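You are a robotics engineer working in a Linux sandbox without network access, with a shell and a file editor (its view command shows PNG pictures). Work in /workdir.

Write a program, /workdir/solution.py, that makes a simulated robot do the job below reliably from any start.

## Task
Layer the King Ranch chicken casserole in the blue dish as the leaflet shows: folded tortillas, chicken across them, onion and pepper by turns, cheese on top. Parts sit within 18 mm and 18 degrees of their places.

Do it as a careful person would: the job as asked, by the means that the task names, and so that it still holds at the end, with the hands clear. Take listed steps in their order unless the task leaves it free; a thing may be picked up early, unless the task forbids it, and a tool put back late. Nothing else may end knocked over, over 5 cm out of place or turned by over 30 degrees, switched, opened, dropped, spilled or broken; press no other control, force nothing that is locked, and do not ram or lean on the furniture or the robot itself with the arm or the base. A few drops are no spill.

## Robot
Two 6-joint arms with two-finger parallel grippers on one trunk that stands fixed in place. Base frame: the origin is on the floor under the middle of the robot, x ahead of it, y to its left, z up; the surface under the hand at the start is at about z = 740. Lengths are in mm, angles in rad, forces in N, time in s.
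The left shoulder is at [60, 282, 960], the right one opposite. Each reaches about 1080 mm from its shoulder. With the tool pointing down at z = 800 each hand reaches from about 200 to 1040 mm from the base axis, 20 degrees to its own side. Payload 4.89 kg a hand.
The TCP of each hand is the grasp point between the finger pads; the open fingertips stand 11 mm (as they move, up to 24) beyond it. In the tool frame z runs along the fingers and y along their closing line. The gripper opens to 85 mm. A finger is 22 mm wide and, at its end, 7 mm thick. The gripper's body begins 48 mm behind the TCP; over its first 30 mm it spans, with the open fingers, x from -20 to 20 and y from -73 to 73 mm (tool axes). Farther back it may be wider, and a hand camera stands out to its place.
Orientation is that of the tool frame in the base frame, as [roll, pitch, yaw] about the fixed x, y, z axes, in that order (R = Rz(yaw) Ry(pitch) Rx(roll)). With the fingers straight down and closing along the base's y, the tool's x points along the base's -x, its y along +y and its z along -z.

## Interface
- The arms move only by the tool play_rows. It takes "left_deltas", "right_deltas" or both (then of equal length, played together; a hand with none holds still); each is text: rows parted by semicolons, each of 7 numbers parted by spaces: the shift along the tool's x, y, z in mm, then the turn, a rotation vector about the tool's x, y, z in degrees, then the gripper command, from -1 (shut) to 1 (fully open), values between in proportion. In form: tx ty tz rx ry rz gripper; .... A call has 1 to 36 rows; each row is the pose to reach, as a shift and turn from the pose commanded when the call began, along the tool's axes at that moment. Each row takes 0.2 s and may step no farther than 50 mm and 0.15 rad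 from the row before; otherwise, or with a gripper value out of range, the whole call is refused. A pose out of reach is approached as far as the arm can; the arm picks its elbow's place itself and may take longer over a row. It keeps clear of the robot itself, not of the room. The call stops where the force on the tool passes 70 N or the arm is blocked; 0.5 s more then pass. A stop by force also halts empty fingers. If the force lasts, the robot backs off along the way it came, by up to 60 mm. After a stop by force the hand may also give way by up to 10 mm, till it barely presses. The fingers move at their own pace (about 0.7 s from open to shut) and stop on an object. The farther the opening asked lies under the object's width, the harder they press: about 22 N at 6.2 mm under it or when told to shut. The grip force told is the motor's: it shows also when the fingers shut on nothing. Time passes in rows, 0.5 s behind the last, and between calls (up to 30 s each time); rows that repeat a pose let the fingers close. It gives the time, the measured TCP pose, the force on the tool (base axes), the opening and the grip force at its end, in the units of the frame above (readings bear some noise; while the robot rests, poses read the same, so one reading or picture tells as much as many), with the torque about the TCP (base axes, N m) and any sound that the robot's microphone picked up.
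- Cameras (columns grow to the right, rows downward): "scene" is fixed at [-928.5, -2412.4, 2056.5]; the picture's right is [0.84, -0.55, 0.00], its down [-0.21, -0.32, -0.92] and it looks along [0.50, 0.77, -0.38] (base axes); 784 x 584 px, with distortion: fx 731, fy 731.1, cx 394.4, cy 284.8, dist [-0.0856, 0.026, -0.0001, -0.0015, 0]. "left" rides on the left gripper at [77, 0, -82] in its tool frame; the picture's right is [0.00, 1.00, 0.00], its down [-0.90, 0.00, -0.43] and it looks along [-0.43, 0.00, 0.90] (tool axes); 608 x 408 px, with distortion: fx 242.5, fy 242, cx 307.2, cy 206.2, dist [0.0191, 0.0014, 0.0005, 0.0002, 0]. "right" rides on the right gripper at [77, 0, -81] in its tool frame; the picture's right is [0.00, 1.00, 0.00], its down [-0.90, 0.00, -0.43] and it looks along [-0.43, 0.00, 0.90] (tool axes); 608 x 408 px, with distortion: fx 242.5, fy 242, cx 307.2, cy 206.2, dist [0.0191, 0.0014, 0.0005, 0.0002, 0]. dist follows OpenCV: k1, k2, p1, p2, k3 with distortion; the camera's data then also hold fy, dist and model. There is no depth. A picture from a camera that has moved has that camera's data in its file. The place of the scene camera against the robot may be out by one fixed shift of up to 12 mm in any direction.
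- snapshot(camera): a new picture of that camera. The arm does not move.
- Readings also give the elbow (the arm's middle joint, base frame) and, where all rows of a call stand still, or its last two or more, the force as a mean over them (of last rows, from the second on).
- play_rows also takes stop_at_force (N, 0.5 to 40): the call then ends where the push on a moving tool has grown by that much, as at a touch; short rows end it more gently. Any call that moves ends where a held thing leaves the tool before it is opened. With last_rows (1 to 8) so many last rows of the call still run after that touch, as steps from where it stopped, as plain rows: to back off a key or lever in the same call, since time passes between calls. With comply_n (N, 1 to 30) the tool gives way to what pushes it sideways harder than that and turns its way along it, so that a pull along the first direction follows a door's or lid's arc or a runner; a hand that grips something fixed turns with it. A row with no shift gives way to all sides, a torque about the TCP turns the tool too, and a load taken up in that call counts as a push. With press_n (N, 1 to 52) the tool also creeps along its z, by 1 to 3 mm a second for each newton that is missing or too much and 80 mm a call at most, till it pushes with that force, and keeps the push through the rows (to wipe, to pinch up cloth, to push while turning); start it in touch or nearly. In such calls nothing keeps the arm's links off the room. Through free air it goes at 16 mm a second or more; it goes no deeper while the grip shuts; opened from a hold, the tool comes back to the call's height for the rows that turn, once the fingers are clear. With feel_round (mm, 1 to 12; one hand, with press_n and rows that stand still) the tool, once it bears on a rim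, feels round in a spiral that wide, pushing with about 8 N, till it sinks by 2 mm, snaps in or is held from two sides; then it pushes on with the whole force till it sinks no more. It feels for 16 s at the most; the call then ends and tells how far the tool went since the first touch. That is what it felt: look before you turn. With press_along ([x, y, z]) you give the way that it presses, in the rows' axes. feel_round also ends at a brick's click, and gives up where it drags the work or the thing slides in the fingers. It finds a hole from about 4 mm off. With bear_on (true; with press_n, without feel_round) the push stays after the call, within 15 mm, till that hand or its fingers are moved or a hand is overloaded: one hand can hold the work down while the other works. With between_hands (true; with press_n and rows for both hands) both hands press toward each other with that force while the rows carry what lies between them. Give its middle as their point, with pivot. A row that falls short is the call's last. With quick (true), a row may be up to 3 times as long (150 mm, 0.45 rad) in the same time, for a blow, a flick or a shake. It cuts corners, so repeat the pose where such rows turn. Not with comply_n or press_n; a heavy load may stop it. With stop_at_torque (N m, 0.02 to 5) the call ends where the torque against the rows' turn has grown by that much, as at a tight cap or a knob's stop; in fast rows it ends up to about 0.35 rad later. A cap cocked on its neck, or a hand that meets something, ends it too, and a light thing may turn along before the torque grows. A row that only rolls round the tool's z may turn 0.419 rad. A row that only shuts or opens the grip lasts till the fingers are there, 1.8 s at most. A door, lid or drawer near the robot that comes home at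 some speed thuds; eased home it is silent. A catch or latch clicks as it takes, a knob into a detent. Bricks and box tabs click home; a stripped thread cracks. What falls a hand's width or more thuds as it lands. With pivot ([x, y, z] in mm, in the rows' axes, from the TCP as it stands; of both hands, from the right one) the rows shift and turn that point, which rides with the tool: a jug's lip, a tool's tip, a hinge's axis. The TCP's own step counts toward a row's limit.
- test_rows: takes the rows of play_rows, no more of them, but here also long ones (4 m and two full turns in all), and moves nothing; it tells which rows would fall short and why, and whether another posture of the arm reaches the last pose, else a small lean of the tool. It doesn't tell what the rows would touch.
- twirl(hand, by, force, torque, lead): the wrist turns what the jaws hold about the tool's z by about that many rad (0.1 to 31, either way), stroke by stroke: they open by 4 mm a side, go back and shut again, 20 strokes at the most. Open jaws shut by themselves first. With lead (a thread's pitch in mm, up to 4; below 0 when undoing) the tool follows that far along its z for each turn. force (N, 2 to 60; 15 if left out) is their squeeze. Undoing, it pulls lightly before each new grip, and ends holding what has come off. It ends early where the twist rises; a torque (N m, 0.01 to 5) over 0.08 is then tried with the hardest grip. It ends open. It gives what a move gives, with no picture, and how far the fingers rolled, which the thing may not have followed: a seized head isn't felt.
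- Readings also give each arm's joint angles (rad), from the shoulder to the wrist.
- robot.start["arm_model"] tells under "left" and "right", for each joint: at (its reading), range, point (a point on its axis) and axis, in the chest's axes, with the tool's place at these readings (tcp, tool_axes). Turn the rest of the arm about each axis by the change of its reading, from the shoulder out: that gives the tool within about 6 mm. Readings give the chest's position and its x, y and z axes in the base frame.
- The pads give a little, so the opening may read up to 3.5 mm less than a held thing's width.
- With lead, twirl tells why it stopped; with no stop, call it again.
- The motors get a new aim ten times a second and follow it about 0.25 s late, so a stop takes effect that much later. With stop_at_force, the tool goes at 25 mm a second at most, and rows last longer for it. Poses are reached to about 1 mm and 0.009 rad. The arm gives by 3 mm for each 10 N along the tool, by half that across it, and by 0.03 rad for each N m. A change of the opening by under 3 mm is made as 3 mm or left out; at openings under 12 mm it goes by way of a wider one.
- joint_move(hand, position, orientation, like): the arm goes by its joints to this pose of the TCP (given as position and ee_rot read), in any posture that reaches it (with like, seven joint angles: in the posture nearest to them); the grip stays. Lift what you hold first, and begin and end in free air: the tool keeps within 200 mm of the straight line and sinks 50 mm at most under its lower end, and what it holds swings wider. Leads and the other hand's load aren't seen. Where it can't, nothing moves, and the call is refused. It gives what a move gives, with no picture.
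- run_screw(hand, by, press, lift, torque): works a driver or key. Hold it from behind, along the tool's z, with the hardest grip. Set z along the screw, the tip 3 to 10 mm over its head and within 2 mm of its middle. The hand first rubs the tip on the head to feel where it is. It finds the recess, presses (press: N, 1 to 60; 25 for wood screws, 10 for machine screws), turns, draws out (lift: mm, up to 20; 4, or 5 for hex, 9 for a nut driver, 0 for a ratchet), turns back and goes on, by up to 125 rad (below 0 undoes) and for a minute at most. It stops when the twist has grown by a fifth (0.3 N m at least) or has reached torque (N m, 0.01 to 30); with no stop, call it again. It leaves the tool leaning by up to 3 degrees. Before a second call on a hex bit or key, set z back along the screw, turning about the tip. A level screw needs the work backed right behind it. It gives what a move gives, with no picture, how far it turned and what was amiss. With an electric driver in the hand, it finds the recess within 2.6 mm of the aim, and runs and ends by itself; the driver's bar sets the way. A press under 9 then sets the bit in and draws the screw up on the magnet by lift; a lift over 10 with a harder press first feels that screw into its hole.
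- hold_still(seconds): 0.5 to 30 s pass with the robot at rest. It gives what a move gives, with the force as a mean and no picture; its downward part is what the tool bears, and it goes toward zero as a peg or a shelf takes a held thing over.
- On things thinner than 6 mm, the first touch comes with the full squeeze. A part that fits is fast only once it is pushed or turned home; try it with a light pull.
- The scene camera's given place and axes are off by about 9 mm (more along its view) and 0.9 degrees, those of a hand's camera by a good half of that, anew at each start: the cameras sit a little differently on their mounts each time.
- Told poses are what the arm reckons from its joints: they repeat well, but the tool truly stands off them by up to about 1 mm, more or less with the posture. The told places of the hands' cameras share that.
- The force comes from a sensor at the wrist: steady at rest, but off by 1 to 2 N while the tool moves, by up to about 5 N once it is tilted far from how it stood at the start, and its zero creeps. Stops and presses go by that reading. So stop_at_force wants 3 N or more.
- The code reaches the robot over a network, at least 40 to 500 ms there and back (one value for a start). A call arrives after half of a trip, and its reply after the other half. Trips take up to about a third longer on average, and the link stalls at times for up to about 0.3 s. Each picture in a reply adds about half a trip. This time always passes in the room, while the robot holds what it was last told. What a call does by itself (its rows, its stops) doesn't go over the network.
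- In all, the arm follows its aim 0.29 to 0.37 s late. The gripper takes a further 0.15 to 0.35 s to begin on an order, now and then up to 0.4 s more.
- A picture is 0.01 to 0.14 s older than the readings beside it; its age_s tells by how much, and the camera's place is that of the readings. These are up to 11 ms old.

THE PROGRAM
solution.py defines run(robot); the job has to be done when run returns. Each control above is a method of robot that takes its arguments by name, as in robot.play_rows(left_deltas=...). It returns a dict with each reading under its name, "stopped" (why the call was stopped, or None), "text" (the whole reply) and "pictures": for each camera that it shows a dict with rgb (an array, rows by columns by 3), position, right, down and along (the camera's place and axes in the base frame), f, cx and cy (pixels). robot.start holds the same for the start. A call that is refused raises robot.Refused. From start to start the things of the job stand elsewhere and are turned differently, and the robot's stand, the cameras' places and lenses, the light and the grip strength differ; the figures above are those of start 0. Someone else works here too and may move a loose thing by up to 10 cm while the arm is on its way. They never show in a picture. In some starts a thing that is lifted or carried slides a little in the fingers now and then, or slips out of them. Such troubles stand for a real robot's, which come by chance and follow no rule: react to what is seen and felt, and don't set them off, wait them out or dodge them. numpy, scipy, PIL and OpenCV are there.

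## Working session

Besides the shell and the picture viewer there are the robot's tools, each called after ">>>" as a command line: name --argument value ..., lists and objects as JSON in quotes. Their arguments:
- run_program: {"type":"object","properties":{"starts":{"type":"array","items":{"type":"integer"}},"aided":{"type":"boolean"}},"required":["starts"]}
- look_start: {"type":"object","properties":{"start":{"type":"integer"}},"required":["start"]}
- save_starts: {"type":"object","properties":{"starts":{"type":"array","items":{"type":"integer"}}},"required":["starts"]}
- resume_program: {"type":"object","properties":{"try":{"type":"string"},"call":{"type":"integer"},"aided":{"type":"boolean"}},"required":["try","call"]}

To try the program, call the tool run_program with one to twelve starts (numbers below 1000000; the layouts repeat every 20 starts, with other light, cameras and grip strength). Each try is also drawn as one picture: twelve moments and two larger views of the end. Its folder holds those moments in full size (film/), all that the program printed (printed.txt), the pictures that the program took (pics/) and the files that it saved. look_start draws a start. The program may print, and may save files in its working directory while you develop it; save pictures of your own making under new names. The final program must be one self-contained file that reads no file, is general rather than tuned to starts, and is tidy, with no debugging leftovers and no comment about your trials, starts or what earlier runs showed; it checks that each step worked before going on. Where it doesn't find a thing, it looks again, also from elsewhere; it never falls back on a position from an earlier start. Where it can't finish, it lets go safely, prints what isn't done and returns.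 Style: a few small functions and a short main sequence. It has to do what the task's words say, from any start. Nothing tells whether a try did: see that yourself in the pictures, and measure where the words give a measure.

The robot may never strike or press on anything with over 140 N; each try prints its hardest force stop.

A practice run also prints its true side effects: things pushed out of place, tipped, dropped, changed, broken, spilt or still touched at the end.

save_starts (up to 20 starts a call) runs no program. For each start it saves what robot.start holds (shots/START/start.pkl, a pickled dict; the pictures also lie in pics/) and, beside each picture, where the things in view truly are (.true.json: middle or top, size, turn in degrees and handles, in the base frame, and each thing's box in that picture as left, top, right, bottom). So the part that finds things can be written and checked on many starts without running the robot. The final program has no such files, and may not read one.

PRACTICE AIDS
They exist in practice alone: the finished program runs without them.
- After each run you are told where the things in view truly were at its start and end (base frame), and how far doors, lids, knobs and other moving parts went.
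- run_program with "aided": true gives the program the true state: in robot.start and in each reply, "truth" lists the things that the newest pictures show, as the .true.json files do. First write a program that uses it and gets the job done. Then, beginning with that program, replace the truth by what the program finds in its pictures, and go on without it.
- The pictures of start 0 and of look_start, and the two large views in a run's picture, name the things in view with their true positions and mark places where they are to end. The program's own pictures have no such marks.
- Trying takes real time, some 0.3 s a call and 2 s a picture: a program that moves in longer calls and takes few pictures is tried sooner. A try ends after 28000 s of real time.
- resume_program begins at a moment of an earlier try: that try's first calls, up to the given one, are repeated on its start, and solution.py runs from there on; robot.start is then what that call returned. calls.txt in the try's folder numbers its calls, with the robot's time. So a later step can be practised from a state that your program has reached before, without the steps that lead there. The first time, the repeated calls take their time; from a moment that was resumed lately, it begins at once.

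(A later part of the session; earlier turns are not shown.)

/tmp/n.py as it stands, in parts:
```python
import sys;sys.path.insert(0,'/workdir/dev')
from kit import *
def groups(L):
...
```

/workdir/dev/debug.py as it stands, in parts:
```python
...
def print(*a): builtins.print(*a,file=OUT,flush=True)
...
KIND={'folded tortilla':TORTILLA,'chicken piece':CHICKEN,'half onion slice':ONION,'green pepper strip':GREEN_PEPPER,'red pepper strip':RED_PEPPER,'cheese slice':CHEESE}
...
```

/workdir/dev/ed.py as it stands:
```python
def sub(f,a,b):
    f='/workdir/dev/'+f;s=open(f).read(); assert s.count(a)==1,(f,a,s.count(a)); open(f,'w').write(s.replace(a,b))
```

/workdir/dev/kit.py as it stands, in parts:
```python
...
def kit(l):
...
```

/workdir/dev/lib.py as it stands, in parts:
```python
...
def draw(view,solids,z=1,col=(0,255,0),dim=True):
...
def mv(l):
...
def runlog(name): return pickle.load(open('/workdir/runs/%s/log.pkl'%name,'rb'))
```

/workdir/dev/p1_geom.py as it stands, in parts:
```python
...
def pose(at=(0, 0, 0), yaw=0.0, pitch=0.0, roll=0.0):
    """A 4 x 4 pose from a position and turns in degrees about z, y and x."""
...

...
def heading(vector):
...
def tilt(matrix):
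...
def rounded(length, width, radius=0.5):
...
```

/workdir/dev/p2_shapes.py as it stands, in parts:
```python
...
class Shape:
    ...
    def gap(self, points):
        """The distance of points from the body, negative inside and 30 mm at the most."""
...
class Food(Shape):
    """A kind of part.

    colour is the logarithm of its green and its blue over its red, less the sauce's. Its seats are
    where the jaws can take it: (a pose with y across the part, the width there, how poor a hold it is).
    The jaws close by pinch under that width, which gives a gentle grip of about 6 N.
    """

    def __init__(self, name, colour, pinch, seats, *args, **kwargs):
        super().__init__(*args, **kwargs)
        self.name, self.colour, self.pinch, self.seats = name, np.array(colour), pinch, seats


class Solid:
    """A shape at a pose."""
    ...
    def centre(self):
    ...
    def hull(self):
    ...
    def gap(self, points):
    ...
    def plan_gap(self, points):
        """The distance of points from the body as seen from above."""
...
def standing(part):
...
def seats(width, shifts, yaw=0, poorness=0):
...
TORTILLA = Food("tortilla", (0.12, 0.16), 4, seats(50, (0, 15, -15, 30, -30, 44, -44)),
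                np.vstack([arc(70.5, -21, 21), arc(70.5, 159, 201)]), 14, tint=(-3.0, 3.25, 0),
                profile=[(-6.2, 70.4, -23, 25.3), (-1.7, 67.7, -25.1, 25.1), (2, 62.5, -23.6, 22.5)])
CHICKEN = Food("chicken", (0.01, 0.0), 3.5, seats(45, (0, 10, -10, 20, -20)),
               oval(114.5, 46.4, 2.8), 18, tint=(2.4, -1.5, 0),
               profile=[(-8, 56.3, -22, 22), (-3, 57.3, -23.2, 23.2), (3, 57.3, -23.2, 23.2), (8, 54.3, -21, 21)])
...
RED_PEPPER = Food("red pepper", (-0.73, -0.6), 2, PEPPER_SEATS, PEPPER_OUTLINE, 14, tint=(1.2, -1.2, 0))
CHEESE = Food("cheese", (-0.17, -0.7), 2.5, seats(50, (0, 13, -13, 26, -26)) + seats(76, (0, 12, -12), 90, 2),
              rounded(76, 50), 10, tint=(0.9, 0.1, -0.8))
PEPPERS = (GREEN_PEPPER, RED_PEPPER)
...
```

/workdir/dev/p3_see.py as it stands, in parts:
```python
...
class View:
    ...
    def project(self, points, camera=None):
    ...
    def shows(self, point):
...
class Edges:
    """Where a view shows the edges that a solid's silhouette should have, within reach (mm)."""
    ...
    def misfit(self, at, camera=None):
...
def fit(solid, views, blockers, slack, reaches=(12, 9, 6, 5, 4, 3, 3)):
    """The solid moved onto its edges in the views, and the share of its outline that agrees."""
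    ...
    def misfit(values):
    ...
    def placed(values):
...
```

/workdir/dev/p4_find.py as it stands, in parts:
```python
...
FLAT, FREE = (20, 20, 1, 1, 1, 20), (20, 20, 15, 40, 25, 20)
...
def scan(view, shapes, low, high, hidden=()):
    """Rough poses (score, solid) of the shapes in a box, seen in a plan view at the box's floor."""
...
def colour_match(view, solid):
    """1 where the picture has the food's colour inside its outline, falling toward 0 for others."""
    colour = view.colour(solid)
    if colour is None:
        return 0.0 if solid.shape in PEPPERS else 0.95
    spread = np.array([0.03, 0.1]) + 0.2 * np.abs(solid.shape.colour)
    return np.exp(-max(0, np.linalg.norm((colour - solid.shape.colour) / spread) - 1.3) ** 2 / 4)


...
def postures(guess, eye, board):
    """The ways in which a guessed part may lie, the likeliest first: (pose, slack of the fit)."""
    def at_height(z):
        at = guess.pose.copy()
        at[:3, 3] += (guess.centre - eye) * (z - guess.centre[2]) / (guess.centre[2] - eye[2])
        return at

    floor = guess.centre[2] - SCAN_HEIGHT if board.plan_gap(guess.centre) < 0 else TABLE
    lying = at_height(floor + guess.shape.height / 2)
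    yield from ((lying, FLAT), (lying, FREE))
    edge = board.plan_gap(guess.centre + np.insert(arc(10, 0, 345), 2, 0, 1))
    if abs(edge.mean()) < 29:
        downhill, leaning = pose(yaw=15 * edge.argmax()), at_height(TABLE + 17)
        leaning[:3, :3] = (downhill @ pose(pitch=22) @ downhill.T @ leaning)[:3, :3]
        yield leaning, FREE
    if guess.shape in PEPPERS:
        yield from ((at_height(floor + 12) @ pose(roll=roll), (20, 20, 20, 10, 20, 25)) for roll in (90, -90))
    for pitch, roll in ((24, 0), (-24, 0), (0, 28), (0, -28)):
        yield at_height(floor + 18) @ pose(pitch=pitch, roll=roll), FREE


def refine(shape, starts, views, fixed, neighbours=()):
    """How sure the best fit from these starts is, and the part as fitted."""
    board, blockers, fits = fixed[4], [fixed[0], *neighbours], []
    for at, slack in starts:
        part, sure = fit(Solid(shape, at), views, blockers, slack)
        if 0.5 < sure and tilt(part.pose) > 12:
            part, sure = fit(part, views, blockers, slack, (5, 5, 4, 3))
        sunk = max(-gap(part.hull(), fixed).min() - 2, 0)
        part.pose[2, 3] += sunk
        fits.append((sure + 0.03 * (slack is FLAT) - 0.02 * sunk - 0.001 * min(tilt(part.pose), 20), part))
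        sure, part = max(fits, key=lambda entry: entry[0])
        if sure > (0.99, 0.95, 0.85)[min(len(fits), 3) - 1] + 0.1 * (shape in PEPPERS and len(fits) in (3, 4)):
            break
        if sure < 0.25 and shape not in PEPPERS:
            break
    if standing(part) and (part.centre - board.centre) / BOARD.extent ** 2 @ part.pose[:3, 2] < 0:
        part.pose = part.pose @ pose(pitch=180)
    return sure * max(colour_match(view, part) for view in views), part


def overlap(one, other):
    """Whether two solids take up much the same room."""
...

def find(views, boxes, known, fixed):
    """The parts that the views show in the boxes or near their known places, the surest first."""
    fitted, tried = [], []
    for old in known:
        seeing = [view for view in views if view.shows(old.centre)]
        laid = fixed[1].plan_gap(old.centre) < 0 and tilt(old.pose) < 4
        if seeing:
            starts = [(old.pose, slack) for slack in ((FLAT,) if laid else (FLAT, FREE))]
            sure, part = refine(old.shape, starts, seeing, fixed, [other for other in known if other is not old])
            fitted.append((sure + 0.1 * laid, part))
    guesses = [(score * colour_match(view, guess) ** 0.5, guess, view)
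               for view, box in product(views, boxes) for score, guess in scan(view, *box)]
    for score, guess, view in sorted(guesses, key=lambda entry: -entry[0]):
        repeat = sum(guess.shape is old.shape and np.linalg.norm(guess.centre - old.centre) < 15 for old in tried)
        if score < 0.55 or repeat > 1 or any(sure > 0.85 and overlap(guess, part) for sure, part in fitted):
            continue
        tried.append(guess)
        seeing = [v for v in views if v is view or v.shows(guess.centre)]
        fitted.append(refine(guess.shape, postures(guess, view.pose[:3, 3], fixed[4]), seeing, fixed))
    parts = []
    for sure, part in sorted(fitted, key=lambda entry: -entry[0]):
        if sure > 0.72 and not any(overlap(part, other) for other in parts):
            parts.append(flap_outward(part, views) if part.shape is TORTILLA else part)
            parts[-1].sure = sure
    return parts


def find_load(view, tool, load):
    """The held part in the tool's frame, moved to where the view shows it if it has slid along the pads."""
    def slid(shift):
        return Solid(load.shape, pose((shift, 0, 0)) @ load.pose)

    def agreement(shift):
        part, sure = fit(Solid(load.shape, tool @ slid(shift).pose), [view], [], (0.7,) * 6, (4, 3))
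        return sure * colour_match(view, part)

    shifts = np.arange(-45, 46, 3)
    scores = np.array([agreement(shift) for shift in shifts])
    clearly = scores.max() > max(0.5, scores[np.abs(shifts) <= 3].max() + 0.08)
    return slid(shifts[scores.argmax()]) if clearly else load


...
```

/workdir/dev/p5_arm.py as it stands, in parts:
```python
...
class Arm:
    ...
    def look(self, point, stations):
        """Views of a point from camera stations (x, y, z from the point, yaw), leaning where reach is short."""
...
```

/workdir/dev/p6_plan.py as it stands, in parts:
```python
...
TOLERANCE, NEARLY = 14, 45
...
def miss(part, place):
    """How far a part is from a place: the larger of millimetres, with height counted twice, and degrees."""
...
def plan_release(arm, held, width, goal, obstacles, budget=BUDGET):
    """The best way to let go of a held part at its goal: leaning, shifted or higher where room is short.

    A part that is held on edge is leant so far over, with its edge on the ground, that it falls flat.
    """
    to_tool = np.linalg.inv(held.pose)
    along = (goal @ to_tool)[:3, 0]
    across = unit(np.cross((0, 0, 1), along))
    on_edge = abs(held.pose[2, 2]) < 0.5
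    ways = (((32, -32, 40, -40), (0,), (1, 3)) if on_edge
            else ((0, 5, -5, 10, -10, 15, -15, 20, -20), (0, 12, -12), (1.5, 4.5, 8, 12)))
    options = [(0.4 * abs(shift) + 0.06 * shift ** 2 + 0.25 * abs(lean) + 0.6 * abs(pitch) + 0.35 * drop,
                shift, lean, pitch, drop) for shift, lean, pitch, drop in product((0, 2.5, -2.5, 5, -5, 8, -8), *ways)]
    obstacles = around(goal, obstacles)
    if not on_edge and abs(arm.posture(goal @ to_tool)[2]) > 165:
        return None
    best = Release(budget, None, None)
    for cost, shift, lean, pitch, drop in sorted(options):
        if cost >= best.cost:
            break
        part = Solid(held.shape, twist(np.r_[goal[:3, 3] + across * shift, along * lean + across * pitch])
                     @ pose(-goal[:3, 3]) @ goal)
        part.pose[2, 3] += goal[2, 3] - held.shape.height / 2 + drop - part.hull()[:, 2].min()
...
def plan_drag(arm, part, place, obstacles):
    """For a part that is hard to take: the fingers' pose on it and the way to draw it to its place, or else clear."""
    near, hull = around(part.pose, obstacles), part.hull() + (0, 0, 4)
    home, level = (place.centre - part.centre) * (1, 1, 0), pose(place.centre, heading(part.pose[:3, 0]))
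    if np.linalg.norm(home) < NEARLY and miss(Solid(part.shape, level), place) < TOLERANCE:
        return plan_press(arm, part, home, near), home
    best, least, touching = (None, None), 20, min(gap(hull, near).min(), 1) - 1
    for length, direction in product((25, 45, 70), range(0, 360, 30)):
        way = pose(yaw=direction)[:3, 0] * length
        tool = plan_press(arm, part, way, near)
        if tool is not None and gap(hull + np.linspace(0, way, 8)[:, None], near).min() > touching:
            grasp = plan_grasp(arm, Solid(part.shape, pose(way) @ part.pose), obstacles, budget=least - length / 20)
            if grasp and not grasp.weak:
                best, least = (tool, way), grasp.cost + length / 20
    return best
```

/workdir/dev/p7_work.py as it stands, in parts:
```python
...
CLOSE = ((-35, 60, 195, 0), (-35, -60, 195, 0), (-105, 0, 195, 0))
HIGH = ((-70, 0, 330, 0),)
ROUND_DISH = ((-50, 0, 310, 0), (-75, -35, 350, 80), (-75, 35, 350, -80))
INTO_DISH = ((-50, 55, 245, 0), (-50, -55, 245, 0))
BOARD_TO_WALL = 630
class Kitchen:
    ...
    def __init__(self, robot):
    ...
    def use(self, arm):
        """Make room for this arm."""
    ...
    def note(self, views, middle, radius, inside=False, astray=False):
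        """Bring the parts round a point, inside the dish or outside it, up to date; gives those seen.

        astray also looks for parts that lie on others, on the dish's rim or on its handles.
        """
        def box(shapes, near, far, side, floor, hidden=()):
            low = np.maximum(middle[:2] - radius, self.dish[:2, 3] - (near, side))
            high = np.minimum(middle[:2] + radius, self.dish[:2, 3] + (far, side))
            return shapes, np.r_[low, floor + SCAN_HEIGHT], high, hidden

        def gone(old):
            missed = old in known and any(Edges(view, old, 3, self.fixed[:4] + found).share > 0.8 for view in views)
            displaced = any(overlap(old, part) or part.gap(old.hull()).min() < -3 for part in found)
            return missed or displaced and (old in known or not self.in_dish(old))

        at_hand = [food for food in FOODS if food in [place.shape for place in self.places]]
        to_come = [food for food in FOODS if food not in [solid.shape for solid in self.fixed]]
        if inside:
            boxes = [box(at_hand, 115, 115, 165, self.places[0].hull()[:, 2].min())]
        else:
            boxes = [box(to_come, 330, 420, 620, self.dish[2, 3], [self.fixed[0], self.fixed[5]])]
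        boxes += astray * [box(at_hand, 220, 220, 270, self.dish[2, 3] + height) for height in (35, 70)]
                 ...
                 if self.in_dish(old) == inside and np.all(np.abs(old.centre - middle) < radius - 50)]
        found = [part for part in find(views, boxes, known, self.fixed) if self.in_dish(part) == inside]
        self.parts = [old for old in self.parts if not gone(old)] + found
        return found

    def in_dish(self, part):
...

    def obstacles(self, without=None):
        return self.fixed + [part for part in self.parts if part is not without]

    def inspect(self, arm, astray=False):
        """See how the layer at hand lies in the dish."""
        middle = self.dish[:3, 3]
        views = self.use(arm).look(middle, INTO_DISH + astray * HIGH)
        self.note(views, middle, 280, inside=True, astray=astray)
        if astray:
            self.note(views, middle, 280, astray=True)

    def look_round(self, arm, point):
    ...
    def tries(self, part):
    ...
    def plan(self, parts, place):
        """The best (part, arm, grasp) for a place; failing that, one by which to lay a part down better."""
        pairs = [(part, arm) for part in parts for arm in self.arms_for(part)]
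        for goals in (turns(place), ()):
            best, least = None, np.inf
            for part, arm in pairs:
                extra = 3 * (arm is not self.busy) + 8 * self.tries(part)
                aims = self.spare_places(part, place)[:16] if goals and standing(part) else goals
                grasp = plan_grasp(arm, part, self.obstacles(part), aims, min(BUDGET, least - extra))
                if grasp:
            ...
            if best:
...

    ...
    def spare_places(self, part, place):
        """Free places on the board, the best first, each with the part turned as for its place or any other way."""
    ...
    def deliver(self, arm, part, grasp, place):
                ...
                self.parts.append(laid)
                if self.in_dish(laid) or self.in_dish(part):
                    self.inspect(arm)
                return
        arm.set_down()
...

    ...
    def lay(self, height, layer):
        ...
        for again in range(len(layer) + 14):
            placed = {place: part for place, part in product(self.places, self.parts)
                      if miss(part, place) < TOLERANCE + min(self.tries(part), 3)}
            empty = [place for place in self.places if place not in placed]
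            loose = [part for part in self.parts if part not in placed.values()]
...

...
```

```bash
cd /workdir/dev; cat > /tmp/e3.py <<'EOF'
import sys;sys.path.insert(0,'/workdir/dev')
from ed import sub
sub('p2_shapes.py','''    colour is the logarithm of its green and its blue over its red, less the sauce's. Its seats are
    where the jaws can take it: (a pose with y across the part, the width there, how poor a hold it is).
''','''    Its shades are the logarithms of its green and its blue over its red, less the sauce's. Its seats are
    where the jaws can take it: (a pose with y across the part, the width there, how poor a hold it is).
''')
sub('p2_shapes.py','def __init__(self, name, colour, pinch,','def __init__(self, name, shades, pinch,')
sub('p2_shapes.py','self.name, self.colour, self.pinch, self.seats = name, np.array(colour), pinch, seats','self.name, self.shades, self.pinch, self.seats = name, np.atleast_2d(shades), pinch, seats')
sub('p2_shapes.py','''CHEESE = Food("cheese", (-0.17, -0.7), 2.5, seats(50, (0, 13, -13, 26, -26)) + seats(76, (0, 12, -12), 90, 2),
              rounded(76, 50), 10, tint=(0.9, 0.1, -0.8))''','''CHEESE = Food("cheese", [(-0.17, -0.7), (-0.06, -0.32)], 2.5,
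              seats(50, (0, 13, -13, 26, -26)) + seats(76, (0, 12, -12), 90, 2),
              rounded(76, 50), 10, tint=(0.9, 0.1, -0.8))''')
sub('p4_find.py','''    spread = np.array([0.03, 0.1]) + 0.2 * np.abs(solid.shape.colour)
    return np.exp(-max(0, np.linalg.norm((colour - solid.shape.colour) / spread) - 1.3) ** 2 / 4)''','''    spread = np.array([0.03, 0.1]) + 0.2 * np.abs(solid.shape.shades)
    return np.exp(-max(0, np.linalg.norm((colour - solid.shape.shades) / spread, axis=1).min() - 1.3) ** 2 / 4)''')
sub('p4_find.py','''        if sure > 0.72 and not any(overlap(part, other) for other in parts):''','''        least = 0.58 if fixed[1].plan_gap(part.centre) < 0 else 0.72
        if sure > least and not any(overlap(part, other) for other in parts):''')
sub('p7_work.py','''        found = [part for part in find(views, boxes, known, self.fixed) if self.in_dish(part) == inside]
''','''        likely = known + inside * [place for place in self.places if place not in self.placed()]
        found = [part for part in find(views, boxes, likely, self.fixed) if self.in_dish(part) == inside]
''')
sub('p7_work.py','''    def obstacles(self, without=None):''','''    def placed(self):
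        """The filled places of the layer at hand, each with its part."""
        return {place: part for place, part in product(self.places, self.parts)
                if miss(part, place) < TOLERANCE + min(self.tries(part), 3)}

    def obstacles(self, without=None):''')
sub('p7_work.py','''            placed = {place: part for place, part in product(self.places, self.parts)
                      if miss(part, place) < TOLERANCE + min(self.tries(part), 3)}
''','''            placed = self.placed()
''')
sub('p7_work.py','''        """See how the layer at hand lies in the dish."""
        middle = self.dish[:3, 3]
        views = self.use(arm).look(middle, INTO_DISH + astray * HIGH)
        self.note(views, middle, 280, inside=True, astray=astray)
        if astray:
            self.note(views, middle, 280, astray=True)
''','''        """See how the layer at hand lies in the dish; where a part is missing, look again from more sides."""
        middle, count = self.dish[:3, 3], len(self.parts)
        views = self.use(arm).look(middle, INTO_DISH + astray * (SLANT + HIGH))
        self.note(views, middle, 280, inside=True, astray=astray)
        if astray:
            self.note(views, middle, 280, astray=True)
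        elif len(self.parts) < count:
            self.inspect(arm, astray=True)
''')
sub('p7_work.py','''HIGH = ((-70, 0, 330, 0),)
''','''HIGH = ((-70, 0, 330, 0),)
SLANT = ((-150, 0, 280, 0),)
''')
sub('p7_work.py','''        """The best (part, arm, grasp) for a place; failing that, one by which to lay a part down better."""''','''        """The best (part, arm, grasp) for a place; failing that, one by which to lay a part down better.

        What stands on edge, or lies astray in the dish and may hide another part, goes to the board first.
        """''')
sub('p7_work.py','''                aims = self.spare_places(part, place)[:16] if goals and standing(part) else goals
''','''                aims = goals
                if goals and (standing(part) or self.in_dish(part)):
                    aims = self.spare_places(part, place)[:16]
''')
sub('p6_plan.py','''    if np.linalg.norm(home) < NEARLY and''','''    if 8 < np.linalg.norm(home) < NEARLY and''')
EOF
python /tmp/e3.py; cat > /tmp/a4.py <<'EOF'
# replay all inspections: compare with the truth
import sys;sys.path.insert(0,'/workdir/dev');sys.path.insert(0,'/tmp')
from kit import *
from n import groups
import glob,os
from multiprocessing import Pool
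def one(name):
    out=[]
    try: L=runlog(name)
    except Exception: return out
    for g in groups(L):
        l=L[g[0]]
        if l['tag']!='inspect' or l.get('leaflet') is None or not l['truth']: continue
        K=kit(l);V=[mv(L[i]) for i in g];ast=len(g)>2
        T=[t for t in L[g[-1]]['truth'] if t['name'] in KIND and KIND[t['name']] in [p.shape for p in K.places] and K.fixed[1].plan_gap(np.array(t['centre']))<15]
        F=K.note(V,K.dish[:3,3],280,inside=True,astray=ast)
        F=[p for p in K.parts if K.in_dish(p)];msg=[]
        for t in T:
            c=[p for p in F if p.shape is KIND[t['name']] and np.linalg.norm(p.centre-t['centre'])<7 and abs(tilt(p.pose)-min(t['tilt'],180-t['tilt']))<10]
            if c: F.remove(c[0])
            else: msg.append('MISS %s %s t%d'%(t['name'][:7],np.array(t['centre'])-K.dish[:3,3],t['tilt']))
        for p in F: msg.append('EXTRA %s %s t%.0f %.2f'%(p.shape.name[:7],p.centre-K.dish[:3,3],tilt(p.pose),getattr(p,'sure',-1)))
        out.append((name,l['n'],len(g),msg))
    return out
names=sorted(os.path.basename(p) for pat in sys.argv[1:] for p in glob.glob('/workdir/runs/'+pat))
with Pool(2) as P_: R=sum(P_.map(one,names,1),[])
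print(len(R),'inspections',sum(bool(r[3]) for r in R),'bad')
for r in R:
    if r[3]: print(*r[:3],' | '.join(r[3])[:210])
EOF
time python /tmp/a4.py '01[1247]_*'
```

```text
437 inspections 64 bad
011_start1 69 2 EXTRA tortill [53.9 58.8 15.2] t0 0.59
011_start1 89 2 EXTRA tortill [53.5 58.9 15.2] t0 0.64
011_start1 232 2 EXTRA onion [-58.7 -87.9  48.3] t0 0.64
011_start1 253 2 EXTRA onion [-58.2 -88.9  48.5] t0 0.64
011_start1 290 2 EXTRA onion [-58.6 -85.8  46.9] t0 0.63 | EXTRA onion [-62.5 -27.2  65.9] t55 0.60
011_start11 89 2 EXTRA tortill [53.5 59.4 15.3] t0 0.65
011_start11 109 2 EXTRA tortill [ 54.3 -77.1  17. ] t0 0.60
011_start11 210 2 EXTRA onion [-58.3 -48.1  47. ] t0 0.63 | EXTRA onion [-57.1 -82.9  65.2] t30 0.61
011_start11 231 2 EXTRA onion [-58.1 -49.1  46.9] t0 0.60
011_start11 354 2 EXTRA cheese [-8.9 38.4 94.4] t34 0.68
011_start13 89 2 EXTRA tortill [53.7 59.1 15.3] t0 0.64
011_start13 502 2 EXTRA cheese [-5.7 34.1 86.3] t31 0.65
011_start14 89 2 EXTRA tortill [53.6 58.7 15.3] t0 0.61
011_start3 247 2 EXTRA onion [-55.9 -79.8  67.4] t25 0.60
011_start4 250 2 EXTRA onion [  18.5 -147.4   28.8] t28 0.73 | EXTRA onion [-53.2  70.   56.6] t23 0.61
011_start5 151 2 EXTRA tortill [53.4 76.5 18.6] t0 0.59
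011_start5 246 2 EXTRA chicken [25.1 23.4 67.1] t64 0.59
011_start9 95 2 EXTRA tortill [54.5 49.7 15.1] t0 0.61
012_start13 130 2 EXTRA tortill [51.3 58.  18.2] t7 0.62
012_start13 152 3 EXTRA tortill [53.8 59.5 15.4] t0 0.65
012_start13 158 3 EXTRA tortill [53.9 49.1 15.1] t0 0.62
012_start13 307 2 EXTRA onion [-61.2  65.   61.8] t47 0.60 | EXTRA onion [-61.2 -51.   52.5] t42 0.59
012_start5 194 2 EXTRA chicken [24.5 17.8 68.4] t65 0.58
014_start15 49 2 EXTRA tortill [41.7 54.6 39.2] t22 0.58
014_start15 69 2 EXTRA tortill [54.1 60.  15.2] t0 0.59
014_start15 89 2 EXTRA tortill [53.9 59.7 15.3] t0 0.63
014_start17 89 2 EXTRA tortill [53.2 48.6 15.1] t0 0.60
014_start17 210 2 EXTRA onion [-60.7  66.9  60.7] t45 0.59
014_start17 273 2 EXTRA onion [-59.2  70.3  60.1] t40 0.60
014_start17 294 2 EXTRA onion [-58.8  75.6  47. ] t0 0.59
014_start17 355 2 EXTRA cheese [-8.3 41.1 90.6] t34 0.66
017_start24 97 2 EXTRA tortill [49.6 78.  23.7] t14 0.63
017_start24 241 2 EXTRA onion [-37.3  95.5  55.8] t22 0.58
017_start25 93 3 EXTRA tortill [54.2 59.1 15.4] t0 0.60
017_start28 89 2 EXTRA tortill [53.8 49.5 15.1] t0 0.62
017_start28 109 2 EXTRA tortill [ 54.2 -77.5  17.2] t0 0.61
017_start28 252 2 EXTRA onion [-59.   67.4  46.7] t0 0.62
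017_start28 294 2 EXTRA onion [-58.8  67.3  46.8] t0 0.62
017_start29 89 2 EXTRA tortill [52.2 57.8 19.2] t3 0.63
017_start29 109 2 EXTRA tortill [ 55.  -78.7  18.6] t0 0.60
017_start29 247 2 EXTRA onion [-58.3 -83.1  61.8] t20 0.58
017_start30 178 2 EXTRA chicken [23.6 20.4 65.5] t67 0.58
017_start31 89 2 EXTRA tortill [54.3 58.7 15.3] t0 0.61
017_start31 109 2 EXTRA tortill [49.6 75.7 23. ] t12 0.61 | EXTRA tortill [ 47.5 -75.9  28.5] t12 0.58
017_start31 371 2 EXTRA cheese [-7.  42.9 89.9] t33 0.67
017_start33 96 2 EXTRA tortill [48.8 55.4 24.3] t2 0.60
017_start33 157 2 EXTRA tortill [53.3 62.9 15. ] t0 0.61
017_start33 258 2 EXTRA onion [ 24.9 -52.3  59.6] t37 0.64 | EXTRA onion [-60.8  68.6  60.4] t46 0.61
017_start33 297 2 EXTRA onion [ 69.2 -39.5  71. ] t26 0.60
017_start33 318 2 EXTRA onion [-61.5  67.5  60.3] t48 0.59
017_start33 422 2 MISS cheese  [  0.8 -88.4  59. ] t0
017_start33 442 2 MISS cheese  [ -0.2 -87.4  59. ] t0 | MISS cheese  [ -0.2 -86.4  69. ] t0 | EXTRA cheese [ -1.2 -85.6  67.1] t11 0.88
017_start33 488 2 MISS cheese  [ -1.2 -87.4  59. ] t0
017_start33 509 3 MISS cheese  [  1.8 -87.4  69. ] t0
017_start33 515 3 MISS cheese  [  1.8 -87.4  69. ] t0
017_start33 556 3 MISS cheese  [  2.8 -86.4  69. ] t0
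017_start33 579 3 MISS cheese  [  3.8 -87.4  69. ] t0
017_start33 602 3 MISS cheese  [  3.8 -86.4  69. ] t0
017_start33 625 3 MISS cheese  [  3.8 -86.4  69. ] t0
017_start33 648 3 MISS cheese  [  3.8 -86.4  69. ] t0
017_start33 671 3 MISS cheese  [  4.8 -87.4  69. ] t0
017_start33 693 3 MISS cheese  [  0.8 -84.4  59. ] t0 | MISS cheese  [  4.8 -84.4  69. ] t0 | EXTRA cheese [ -1.4 -83.7  75.7] t0 0.87
017_start33 716 3 MISS cheese  [  3.8 -86.4  69. ] t0
017_start33 739 3 MISS cheese  [  0.8 -85.4  59. ] t0
real	5m5.426s
user	9m16.551s
sys	0m5.311s
```

```bash
cd /workdir/runs; sed -n 1,1p 017_start25/log.txt; grep -n -B3 -A22 SEARCH 017_start25/log.txt | cut -c1-200; echo; grep -B8 -A14 "DRAG" 017_start31/log.txt | cut -c1-200;  echo; grep -B4 -A12 "STOP 254" 017_start30/log.txt | cut -c1-200
```

```text
dish [578.5  18.4 754.    0.    0.   -0. ] bias [1.  1.7 0. ] leaflet [963.8  34.1 848.5] parts 16 [4, 4, 3, 1, 1, 3] cpu 38
33-  ASTRAY None [] cpu 12
34-  seen tor 1 33 768 y-0 t0 | tor 1 -93 768 y-0 t1 | tor 0 92 768 y-1 t1
35-  truth fol 3 35 769 y-90 t0 | fol 3 -91 769 y-90 t0 | fol 2 94 769 y-91 t0
36:  SEARCH [4, 4, 3, 1, 1, 3]
37-  plan 1 tortilla@[ -0. -32. 769.] y-0 t0 -> left cost 7.5 open 64 tilt 25 held [-0.   0.  17.6]  cpu 0
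38-#121 t=339 examine tortilla@[260.1 346.3 757. ] y-89 t29 0.82 err [-1.4 -1.3 -0. ] tilt 27
39-  plan 1 tortilla@[ -0. -32. 769.] y-0 t0 -> left cost 9.5 open 64 tilt 21 held [-0.   0.  16.6]  cpu 0
40-  pick False last 0.17 7.8
41-  plan 1 tortilla@[ -0. -32. 769.] y-0 t0 -> left cost 9.5 open 64 tilt 21 held [-0.   0.  16.6]  cpu 0
42-  ASTRAY None ['tortilla@[325.3 346.4 746.4] y-95 t1 1.00 err [-2.2 -2.2 -0.6] tilt 0'] cpu 2
43-#135 t=374 examine GONE tortilla@[260.1 346.3 757. ] y-89 t29 None None
44-  plan 1 tortilla@[ -0. -32. 769.] y-0 t0 -> left cost 4.1 open 64 tilt 1 held [-0.   0.  16.6]  cpu 0
45-#141 t=386 examine tortilla@[325.8 346.8 745.6] y-95 t1 0.95 err [-1.7 -1.8 -1.4] tilt 0
46-  plan 1 tortilla@[ -0. -32. 769.] y-0 t0 -> left cost 4.7 open 64 tilt 1 held [-0.   0.  18.6]  cpu 0
47-   grip 46.0 -> 48.4 7.0N
48-  pick True last 0.89 1.9
49-   inhand err [-1.   2.3 -1.8] yaw 0 tilt 1 0 
50-   grip 55.0 -> 54.8 0.1N
51-  put tortilla@[ -0. -32. 769.] y-0 t0
52-  seen tor 0 -31 769 y-0 t0 | tor 1 -93 768 y-1 t1 | tor 1 33 768 y-0 t1 | tor -1 92 768 y-1 t1
53-  truth fol 3 35 769 y-90 t0 | fol 3 -91 769 y-90 t0 | fol 2 94 769 y-91 t0 | fol 2 -29 769 y-90 t0
54-  plan 4 chicken@[ 34.  62. 785.] y90 t0 -> right cost 1.8 open 59 tilt 0 held [-0.   0.  15.4]  cpu 0
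55-#162 t=439 examine chicken@[ -49.9 -256.   762.4] y90 t0 1.00 err [-1.4 -1.6 -0.6] tilt 0
56-  plan 1 chicken@[ 34.  62. 785.] y90 t0 -> right cost 1.8 open 59 tilt 0 held [-0.   0.  15.4]  cpu 0
57-   grip 41.5 -> 43.5 7.7N
58-  pick True last 0.94 1.5

  seen chi 34 -61 785 y88 t0 | chi -33 62 785 y89 t0 | chi 35 63 785 y90 t0
  truth chi -34 61 785 y-90 t0 | chi 35 -63 785 y-92 t0 | chi 35 61 785 y-91 t0
  plan 1 chicken@[-34.1 -62.  785. ] y90 t0 -> right cost 27.2 open 51 tilt 8 held [-20.    0.   19.4]  cpu 4
#178 t=484 examine chicken@[-144.9  -93.2  748.4] y84 t0 0.98 err [ 0.3  0.9 -0.6] tilt 0
  plan 1 chicken@[-34.1 -62.  785. ] y90 t0 -> right cost 31.9 open 51 tilt 8 held [-20.    0.   19.4]  cpu 4
   STOP 181 drag stopped in row 15 (right hand): the force on the tool changed by as mu [435.9, -71.8, 781.8] [-0.2, -0.2, 1.3] 0.0 21.4
   ease short 9.1
  ASTRAY None ['chicken@[-166.   -81.   748.2] y84 t0 1.01 err [ 0.1  1.1 -0.8] tilt 0'] cpu 8
  DRAG True chicken@[-166.5  -80.7  748.4] y84 t0 cpu 10
  plan 1 chicken@[-34.1 -62.  785. ] y90 t0 -> right cost 1.8 open 59 tilt 0 held [-0.   0.  15.4]  cpu 0
#195 t=539 examine chicken@[-165.8  -80.8  747.8] y84 t0 0.97 err [ 0.3  1.3 -1.2] tilt 0
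  plan 1 chicken@[-34.1 -62.  785. ] y90 t0 -> right cost 2.4 open 59 tilt 0 held [-0.   0.  16.4]  cpu 0
   grip 41.5 -> 43.7 7.2N
  pick True last 0.93 0.8
   inhand err [ 1.  -1.3 -1.7] yaw 0 tilt 5 5 
   grip 50.0 -> 50.1 0.3N
  put chicken@[-34.1 -62.  785. ] y90 t0
  seen chi -33 62 785 y89 t0 | chi -33 -61 785 y90 t0 | chi 35 -61 785 y88 t0 | chi 35 63 785 y90 t0
  truth chi -33 -63 785 y90 t0 | chi -34 61 785 y-90 t0 | chi 35 -63 785 y-92 t0 | chi 35 61 785 y-91 t0
  plan 3 onion@[  0.1  98.  801. ] y-0 t0 -> right cost 8.1 open 58 tilt 0 held [-0.   0.  19.6]  cpu 5
#215 t=594 examine onion@[  66.1 -401.3  759.2] y61 t0 1.01 err [ 0.2  1.7 -1.8] tilt 0
  plan 1 onion@[  0.1  98.  801. ] y-0 t0 -> right cost 8.1 open 58 tilt 0 held [-0.   0.  19.6]  cpu 1
   grip 40.8 -> 42.8 6.5N

  plan 1 green pepper@[  0.1  49.  801. ] y-0 t0 -> left cost 1.2 open 23 tilt 1 held [-0.  8. 21.]  cpu 0
   grip 7.0 -> 9.2 7.1N
  pick True last 0.95 2.3
   inhand err [-0.4 -0.4  7. ] yaw -0 tilt 3 0 SLID
   STOP 254 put stopped in row 12 (left hand): the force on the tool changed by as muc [581.0, 60.8, 827.3] [0.3, -0.5, 2.6] 9.2 6.8
   ease short 5.1
   grip 14.0 -> 14.0 0.1N
  put green pepper@[  0.1  49.  801. ] y-0 t0
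  seen oni -1 96 800 y1 t0 | gre 1 48 800 y-0 t0
  truth hal 0 98 801 y-90 t0 | gre 1 49 801 y-91 t0
  plan 2 onion@[ -0.1 -98.  801. ] y-0 t0 -> right cost 8.7 open 58 tilt 18 held [-0.   0.  17.6]  cpu 3
#267 t=637 examine onion@[ -17.3 -409.5  760.3] y112 t19 0.97 err [-1.3 -0.1 -0.7] tilt 18
  plan 1 onion@[ -0.1 -98.  801. ] y-0 t0 -> right cost 8.7 open 58 tilt 19 held [-0.   0.  17.6]  cpu 2
   grip 40.8 -> 43.2 4.4N
  pick True last 0.95 0.9
   inhand err [ 0.2  0.1 -1. ] yaw -0 tilt 3 0 
   grip 49.0 -> 48.8 0.1N
```

```bash
cd /workdir/dev; cat > /tmp/e4.py <<'EOF'
import sys;sys.path.insert(0,'/workdir/dev')
from ed import sub
sub('p4_find.py','''    fitted, tried = [], []
''','''    fitted, expected, tried = [], [], []
''')
sub('p4_find.py','''            fitted.append((sure + 0.1 * laid, part))
''','''            fitted.append((sure + 0.1 * laid, part))
            expected += [part] * bool(laid and sure > 0.48)
''')
sub('p4_find.py','''        least = 0.58 if fixed[1].plan_gap(part.centre) < 0 else 0.72
''','''        least = 0.58 if any(part.shape is other.shape and overlap(part, other) for other in expected) else 0.72
''')
EOF
python /tmp/e4.py; cat > /tmp/a5.py <<'EOF'
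import sys;sys.path.insert(0,'/workdir/dev');sys.path.insert(0,'/tmp')
from kit import *
from n import groups
L=runlog('015_start17');G=[g for g in groups(L) if L[g[0]]['tag']=='inspect' and len(g)==3];g=G[0]
K=kit(L[g[0]]);V=[mv(L[i]) for i in g]
t=[t for t in L[g[0]]['truth'] if t['name'].startswith('fold') and t['tilt']>10][0];print(t)
def show(v,part,blockers,r=110,z=2):
    e=Edges(v,part,3,blockers);m=e.misfit(part.pose);im=draw(v,[],z,dim=False)[::-1,::-1].copy()
    for f,s,d in zip(e.found,e.strength,m):
        col=(0,0,255) if s<.5 else (255,0,0) if abs(d)>1.8 else (0,255,0)
        cv2.circle(im,(int((f[0]+.5)*z),int((f[1]+.5)*z)),2,col,-1)
    u,w=(v.project(part.centre)*z).astype(int);R=r*z
    im=np.pad(im,((R,R),(R,R),(0,0)));return im[w:w+2*R,u:u+2*R][::-1,::-1].copy()
if __name__=='__main__':
  best=max((fit(Solid(TORTILLA,pose(t['centre'],t['yaw']+90+f,s*t['tilt'])),V,K.fixed[:1],FREE) for s in(1,-1) for f in (0,180)),key=lambda r:r[1]);print(best[0].centre,tilt(best[0].pose),best[1],gap(best[0].hull(),K.fixed).min())
  Image.fromarray(np.hstack([show(v,best[0],K.fixed[:1]) for v in V])).save('/tmp/o.png')
EOF
python /tmp/a5.py
```

```text
{'name': 'folded tortilla', 'centre': [608.0, 204.0, 809.0], 'size': [50.0, 141.0, 14.0], 'yaw': -90.0, 'tilt': 24, 'foot_top_z': [774.0, 843.0]}
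[606.7 205.5 806.3] 24.654129441821897 0.7223285730536074 -2.013213965051939
```

View /tmp/o.png

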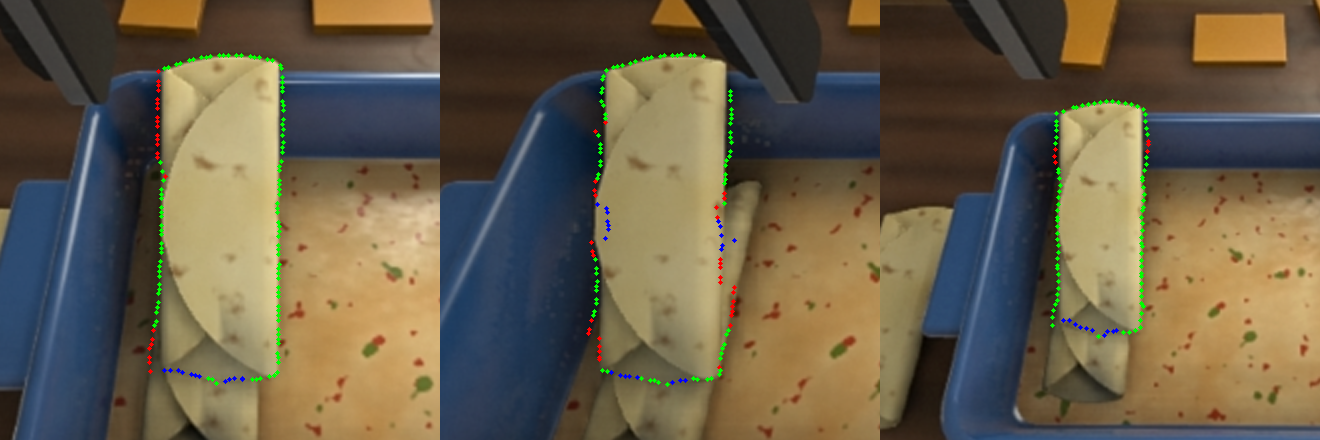

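```bash
cd /workdir/runs; grep -B3 -A14 "STOP 309" 017_start28/log.txt | cut -c1-220; grep -h "held thing left" 0*/log.txt | grep -v "^$" | sed -E 's/.*STOP ([0-9]+) (\w+) stopped in row ([0-9]+).*the comm[a-z ]* (\[[^]]*\]).*\] ([0-9.]+) [-0-9.]+$/\1 \2 row \3 \4 w \5/' | head -40; grep -l "held thing left" 0*/log.txt; ls -d 0*/log.txt | wc -l
```

```text
  plan 1 cheese@[  0.2  88.  813. ] y90 t0 -> right cost 0.5 open 64 tilt 0 held [-0.   0.  18.6]  cpu 0
   grip 47.5 -> 49.6 6.3N
  pick True last 0.99 0.9
   STOP 309 put stopped in row 7 (right hand): the held thing left the tool; the comma [665.7, 122.4, 865.9] [-0.3, -0.2, 1.3] 47.3 0.0
   TRAVEL failed right [579.3 158.8 865.5] [665.7 122.4 865.9]
  put None
  ASTRAY None ['cheese@[174.8  10.7 759. ] y91 t0 1.02 err [-1.   1.2  0. ] tilt 0', 'cheese@[204.8 107.9 758.3] y90 t0 1.02 err [-1.   0.3 -0.7] tilt 0', 'cheese@[136.1 -92.7 758.8] y81 t0 1.00 err [-1.6  0.8 -0.2] tilt
  ASTRAY True [] cpu 2
  ASTRAY None ['cheese@[204.6 107.3 758.3] y90 t0 1.01 err [-1.2 -0.3 -0.7] tilt 0', 'cheese@[175.   10.7 759. ] y91 t0 1.01 err [-0.7  1.1  0. ] tilt 0'] cpu 2
  seen 
  truth 
  plan 3 cheese@[  0.2  88.  813. ] y90 t0 -> right cost 0.5 open 64 tilt 0 held [-0.   0.  18.6]  cpu 0
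#326 t=842 examine cheese@[175.2  10.6 758.6] y91 t0 1.00 err [-0.5  1.  -0.4] tilt 0
  plan 1 cheese@[  0.2  88.  813. ] y90 t0 -> right cost 0.5 open 64 tilt 0 held [-0.   0.  18.6]  cpu 0
   grip 47.5 -> 49.6 5.3N
  pick True last 0.97 1.1
   inhand err [ 0.4 -0.1  0.1] yaw -0 tilt 0 0 
   grip 55.0 -> 55.7 0.1N
42 pick row 2 [520.2, 409.5, 776.6] w 46.8
103 pick row 3 [614.3, 247.1, 803.8] w 46.5
96 put row 5 [674.0, 301.5, 873.2] w 45.2
231 put row 8 [841.9, -137.8, 868.2] w 40.0
187 put row 5 [659.9, -172.1, 867.6] w 41.3
282 put row 6 [513.1, 354.5, 869.4] w 3.1
83 pick row 3 [901.5, 371.2, 795.3] w 46.5
101 pick row 3 [614.8, 248.1, 804.5] w 42.8
145 pick row 3 [614.6, 244.1, 804.7] w 42.5
451 put row 5 [655.2, 27.7, 864.3] w 73.9
278 put row 6 [689.0, 337.5, 870.0] w 6.5
91 pick row 3 [613.7, 197.7, 806.3] w 45.2
125 pick row 2 [992.1, 308.8, 770.5] w 46.4
209 put row 5 [738.5, -157.9, 869.0] w 41.2
228 pick row 3 [688.5, -235.8, 804.5] w 41.2
353 put row 7 [532.6, 355.0, 877.4] w 6.4
627 put row 5 [722.9, 249.5, 872.0] w 12.0
138 put row 28 [569.7, 69.3, 870.7] w 45.6
201 pick row 3 [576.4, 49.6, 810.8] w 46.3
224 pick row 3 [605.1, 50.2, 815.5] w 46.3
320 put row 5 [827.6, -33.7, 866.6] w 47.3
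309 put row 7 [665.7, 122.4, 865.9] w 47.3
213 put row 10 [704.1, -167.5, 874.5] w 41.2
011_start11/log.txt
011_start13/log.txt
011_start4/log.txt
011_start5/log.txt
012_start13/log.txt
012_start5/log.txt
012_start6/log.txt
012_start9/log.txt
015_start15/log.txt
015_start2/log.txt
017_start24/log.txt
017_start28/log.txt
017_start30/log.txt
36
```

```bash
cd /workdir/dev; cat > /tmp/e5.py <<'EOF'
import sys;sys.path.insert(0,'/workdir/dev')
from ed import sub
sub('p4_find.py','''        sunk = max(-gap(part.hull(), fixed).min() - 2, 0)
        part.pose[2, 3] += sunk
        fits.append((sure + 0.03 * (slack is FLAT) - 0.02 * sunk - 0.001 * min(tilt(part.pose), 20), part))
''','''        sunk = np.maximum(-gap(part.hull(), fixed) - 2, 0)
        part.pose[2, 3] += sunk.max()
        doubt = 0.02 * sunk.max() + 0.2 * sunk.mean() + 0.001 * min(tilt(part.pose), 20) - 0.03 * (slack is FLAT)
        fits.append((sure - doubt, part))
''')
sub('p4_find.py','''def find(views, boxes, known, fixed):''','''def stacked(one, other):
    """Whether one of two parts rests on the other."""
    lower, upper = sorted((one, other), key=lambda part: part.centre[2])
    return upper.centre[2] > lower.centre[2] + 8 and abs(lower.gap(upper.hull()).min()) < 3.5


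def find(views, boxes, known, fixed):''')
sub('p4_find.py','not any(overlap(part, other) for other in parts):','all(stacked(part, other) for other in parts if overlap(part, other)):')
EOF
python /tmp/e5.py; cat > /tmp/a6.py <<'EOF'
import sys;sys.path.insert(0,'/workdir/dev');sys.path.insert(0,'/tmp')
from kit import *
from n import groups
L=runlog('015_start2');G=groups(L);k=0
for g in G:
    T=[t for i in g for t in L[i]['truth'] if t['name'].startswith('chick') and 60<t['tilt']<120]
    if not T or L[g[0]]['tag'] not in('deliver','search'): continue
    t=T[0];c=np.array(t['centre']);K=kit(L[g[0]]);V=[v for v in (mv(L[i]) for i in g) if v.shows(c)];k+=1
    if k>4: break
    print(L[g[0]]['tag'],len(V),c)
    for z in (0,35):
      for v in V:
        R=[(s,p) for s,p in scan(v,[CHICKEN],np.r_[c[:2]-150,754+9+z],c[:2]+150) if np.linalg.norm((p.centre-c)[:2])<40]
        if R:
            s,p=R[0];eye=v.pose[:3,3];at=p.pose.copy();at[:3,3]+=(p.centre-eye)*(777-p.centre[2])/(p.centre[2]-eye[2])
            sure,part=refine(CHICKEN,[(at@pose(roll=90),(20,20,20,10,20,25))],V,K.fixed)
            print('  z',z,'%.2f col %.2f'%(s,colour_match(v,p)),p.centre-c,'-> %.2f'%sure,part.centre-c,'%.0f'%tilt(part.pose))
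EOF
python /tmp/a6.py
```

```text
deliver 3 [ 677. -181.  776.]
  z 0 0.43 col 0.78 [-36.  -9. -13.] -> 0.33 [-47.1   7.2   1.6] 89
  z 0 0.51 col 0.94 [ 15.   6. -13.] -> 0.88 [-1.   0.3 -0.7] 90
  z 0 0.43 col 0.88 [ 15.   6. -13.] -> 0.88 [-1.   0.3 -0.7] 90
  z 35 0.41 col 0.75 [-39.  -3.  22.] -> 0.70 [-4.4  1.2 -0.7] 89
  z 35 0.45 col 0.77 [-12. -12.  22.] -> 0.88 [-1.   0.3 -0.7] 90
  z 35 0.45 col 0.92 [-9. 12. 22.] -> 0.88 [-1.   0.3 -0.7] 90
search 3 [ 677. -181.  776.]
  z 0 0.89 col 0.97 [  3.   9. -13.] -> 0.97 [-1.9 -0.3  0.1] 90
  z 0 0.40 col 0.74 [  6. -15. -13.] -> 0.97 [-1.9 -0.3  0.1] 90
  z 0 0.52 col 1.00 [  3.   9. -13.] -> 0.97 [-1.9 -0.3  0.1] 90
  z 35 0.87 col 0.92 [ -9. -15.  22.] -> 0.97 [-1.9 -0.3  0.1] 90
  z 35 0.45 col 0.96 [-3. 12. 22.] -> 0.97 [-1.9 -0.3  0.1] 90
search 2 [ 677. -181.  776.]
  z 0 0.73 col 0.87 [ 15. -24. -13.] -> 0.50 [ 2.  -4.1 -0.4] 90
  z 0 0.41 col 0.76 [ -6. -39. -13.] -> 0.24 [-16.1 -19.2   0.8] 90
  z 35 0.68 col 0.84 [ 6. 15. 22.] -> 0.49 [ 2.  -4.4 -0.8] 89
search 1 [ 677. -181.  776.]
  z 0 0.71 col 0.82 [  3. -12. -13.] -> 0.69 [-0.1  0.3 -0.5] 90
  z 35 0.64 col 0.88 [ 0. 18. 22.] -> 0.68 [-0.1  1.1 -0.6] 90
```

```bash
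cd /workdir/dev; cat > /tmp/e6.py <<'EOF'
import sys;sys.path.insert(0,'/workdir/dev')
from ed import sub
sub('p4_find.py','''    if guess.shape in PEPPERS:
        yield from ((at_height(floor + 12) @ pose(roll=roll), (20, 20, 20, 10, 20, 25)) for roll in (90, -90))
''','''    for roll in (90, -90):
        yield at_height(floor + guess.shape.extent[1]) @ pose(roll=roll), (20, 20, 20, 10, 20, 25)
''')
sub('p4_find.py','''    return slid(shifts[scores.argmax()]) if clearly else load''','''    return slid(shifts[scores.argmax()]) if clearly and not standing(load) else load''')
sub('p6_plan.py','''    on_edge = abs(held.pose[2, 2]) < 0.5
''','')
sub('p6_plan.py','(1, 3)) if on_edge\n','(1, 3)) if standing(held)\n')
sub('p6_plan.py','if not on_edge and abs','if not standing(held) and abs')
sub('p7_work.py','''                if self.in_dish(laid) or self.in_dish(part):
                    self.inspect(arm)
''','''                self.inspect(arm, astray=not self.in_dish(laid))
''')
EOF
python /tmp/e6.py; time python /tmp/a4.py '01[12457]_*' | awk '{k[$1]++; if (k[$1]<5) print}'
```

```text
501 inspections 8 bad
015_start17 93 3 MISS folded  [28.4 83.  55. ] t24
015_start17 258 2 MISS folded  [-0.6 95.  15. ] t0
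017_start33 339 2 EXTRA onion [-62.1 -27.2  71.9] t90 0.72
017_start33 422 2 MISS cheese  [  0.8 -88.4  59. ] t0
017_start33 442 2 MISS cheese  [ -0.2 -87.4  59. ] t0 | MISS cheese  [ -0.2 -86.4  69. ] t0 | EXTRA cheese [ -1.2 -85.6  67.1] t11 0.88
017_start33 671 3 MISS cheese  [  4.8 -87.4  69. ] t0
real	7m47.906s
user	14m50.238s
sys	0m4.921s
```

```bash
cd /workdir/dev; python - <<'EOF'
from ed import sub
sub('p4_find.py','''        doubt = 0.02 * sunk.max() + 0.2 * sunk.mean() + 0.001 * min(tilt(part.pose), 20) - 0.03 * (slack is FLAT)
        fits.append((sure - doubt, part))
''','''        doubt = 0.02 * sunk.max() + 0.2 * sunk.mean() + 0.001 * min(tilt(part.pose), 20 if shape in PEPPERS else 90)
        fits.append((sure - doubt + 0.03 * (slack is FLAT), part))
''')
EOF
cat > /tmp/a7.py <<'EOF'
import sys;sys.path.insert(0,'/workdir/dev');sys.path.insert(0,'/tmp')
import lib
from kit import *
from n import groups
L=runlog('015_start17');G=[g for g in groups(L) if L[g[0]]['tag']=='inspect' and L[g[0]]['n']==93];g=G[0]
K=kit(L[g[0]]);V=[mv(L[i]) for i in g];R=[]
_r=lib.refine
def rf(*a,**k):
    r=_r(*a,**k);R.append(r);return r
lib.refine=rf
F=K.note(V,K.dish[:3,3],280,inside=True,astray=True)
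for s,p in sorted(R,key=lambda r:-r[0])[:9]: print('%.2f'%s,p.centre-K.dish[:3,3],'%.0f %.0f'%(heading(p.pose[:3,0]),tilt(p.pose)),[ (overlap(p,q),'%.1f'%q.gap(p.hull()).min()) for q in F if q.centre[1]>K.dish[1,3]])
EOF
python /tmp/a7.py
```

```text
0.94 [  0.4 -92.7  14.2] -0 1 [(False, '30.0')]
0.86 [-14.8 221.4   9.7] 2 5 [(False, '30.0')]
0.86 [-14.7 221.3   9.9] 2 5 [(False, '30.0')]
0.86 [-14.6 221.2  10.2] 3 5 [(False, '30.0')]
0.67 [-35.9 194.1  50. ] -1 18 [(False, '30.0')]
0.67 [26.4 83.9 51.9] -1 25 [(True, '-5.3')]
0.66 [ -8.8 190.6  55.6] -0 20 [(False, '30.0')]
0.65 [26.4 83.8 52.3] -1 25 [(True, '-3.9')]
0.64 [26.3 83.7 52.6] -1 25 [(True, '-3.7')]
```

```bash
cd /workdir/dev; python - <<'EOF'
from ed import sub
sub('p4_find.py','abs(lower.gap(upper.hull()).min()) < 3.5','-6 < lower.gap(upper.hull()).min() < 3')
EOF
time python /tmp/a4.py '01[12457]_*' | awk '{k[$1]++; if (k[$1]<5) print}'
```

```text
501 inspections 7 bad
015_start17 176 3 EXTRA tortill [-8.5 92.7 40.7] t23 0.59
017_start24 200 2 EXTRA chicken [-34.5 -55.3  39.5] t28 0.64
017_start33 422 2 MISS cheese  [  0.8 -88.4  59. ] t0
017_start33 442 2 MISS cheese  [ -0.2 -87.4  59. ] t0 | MISS cheese  [ -0.2 -86.4  69. ] t0 | EXTRA cheese [ -1.2 -85.6  67.1] t11 0.88
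017_start33 671 3 MISS cheese  [  4.8 -87.4  69. ] t0
017_start33 693 3 MISS cheese  [  0.8 -84.4  59. ] t0 | MISS cheese  [  4.8 -84.4  69. ] t0 | EXTRA cheese [ -1.4 -83.7  75.7] t0 0.87
real	9m18.370s
user	17m4.745s
sys	0m6.093s
```

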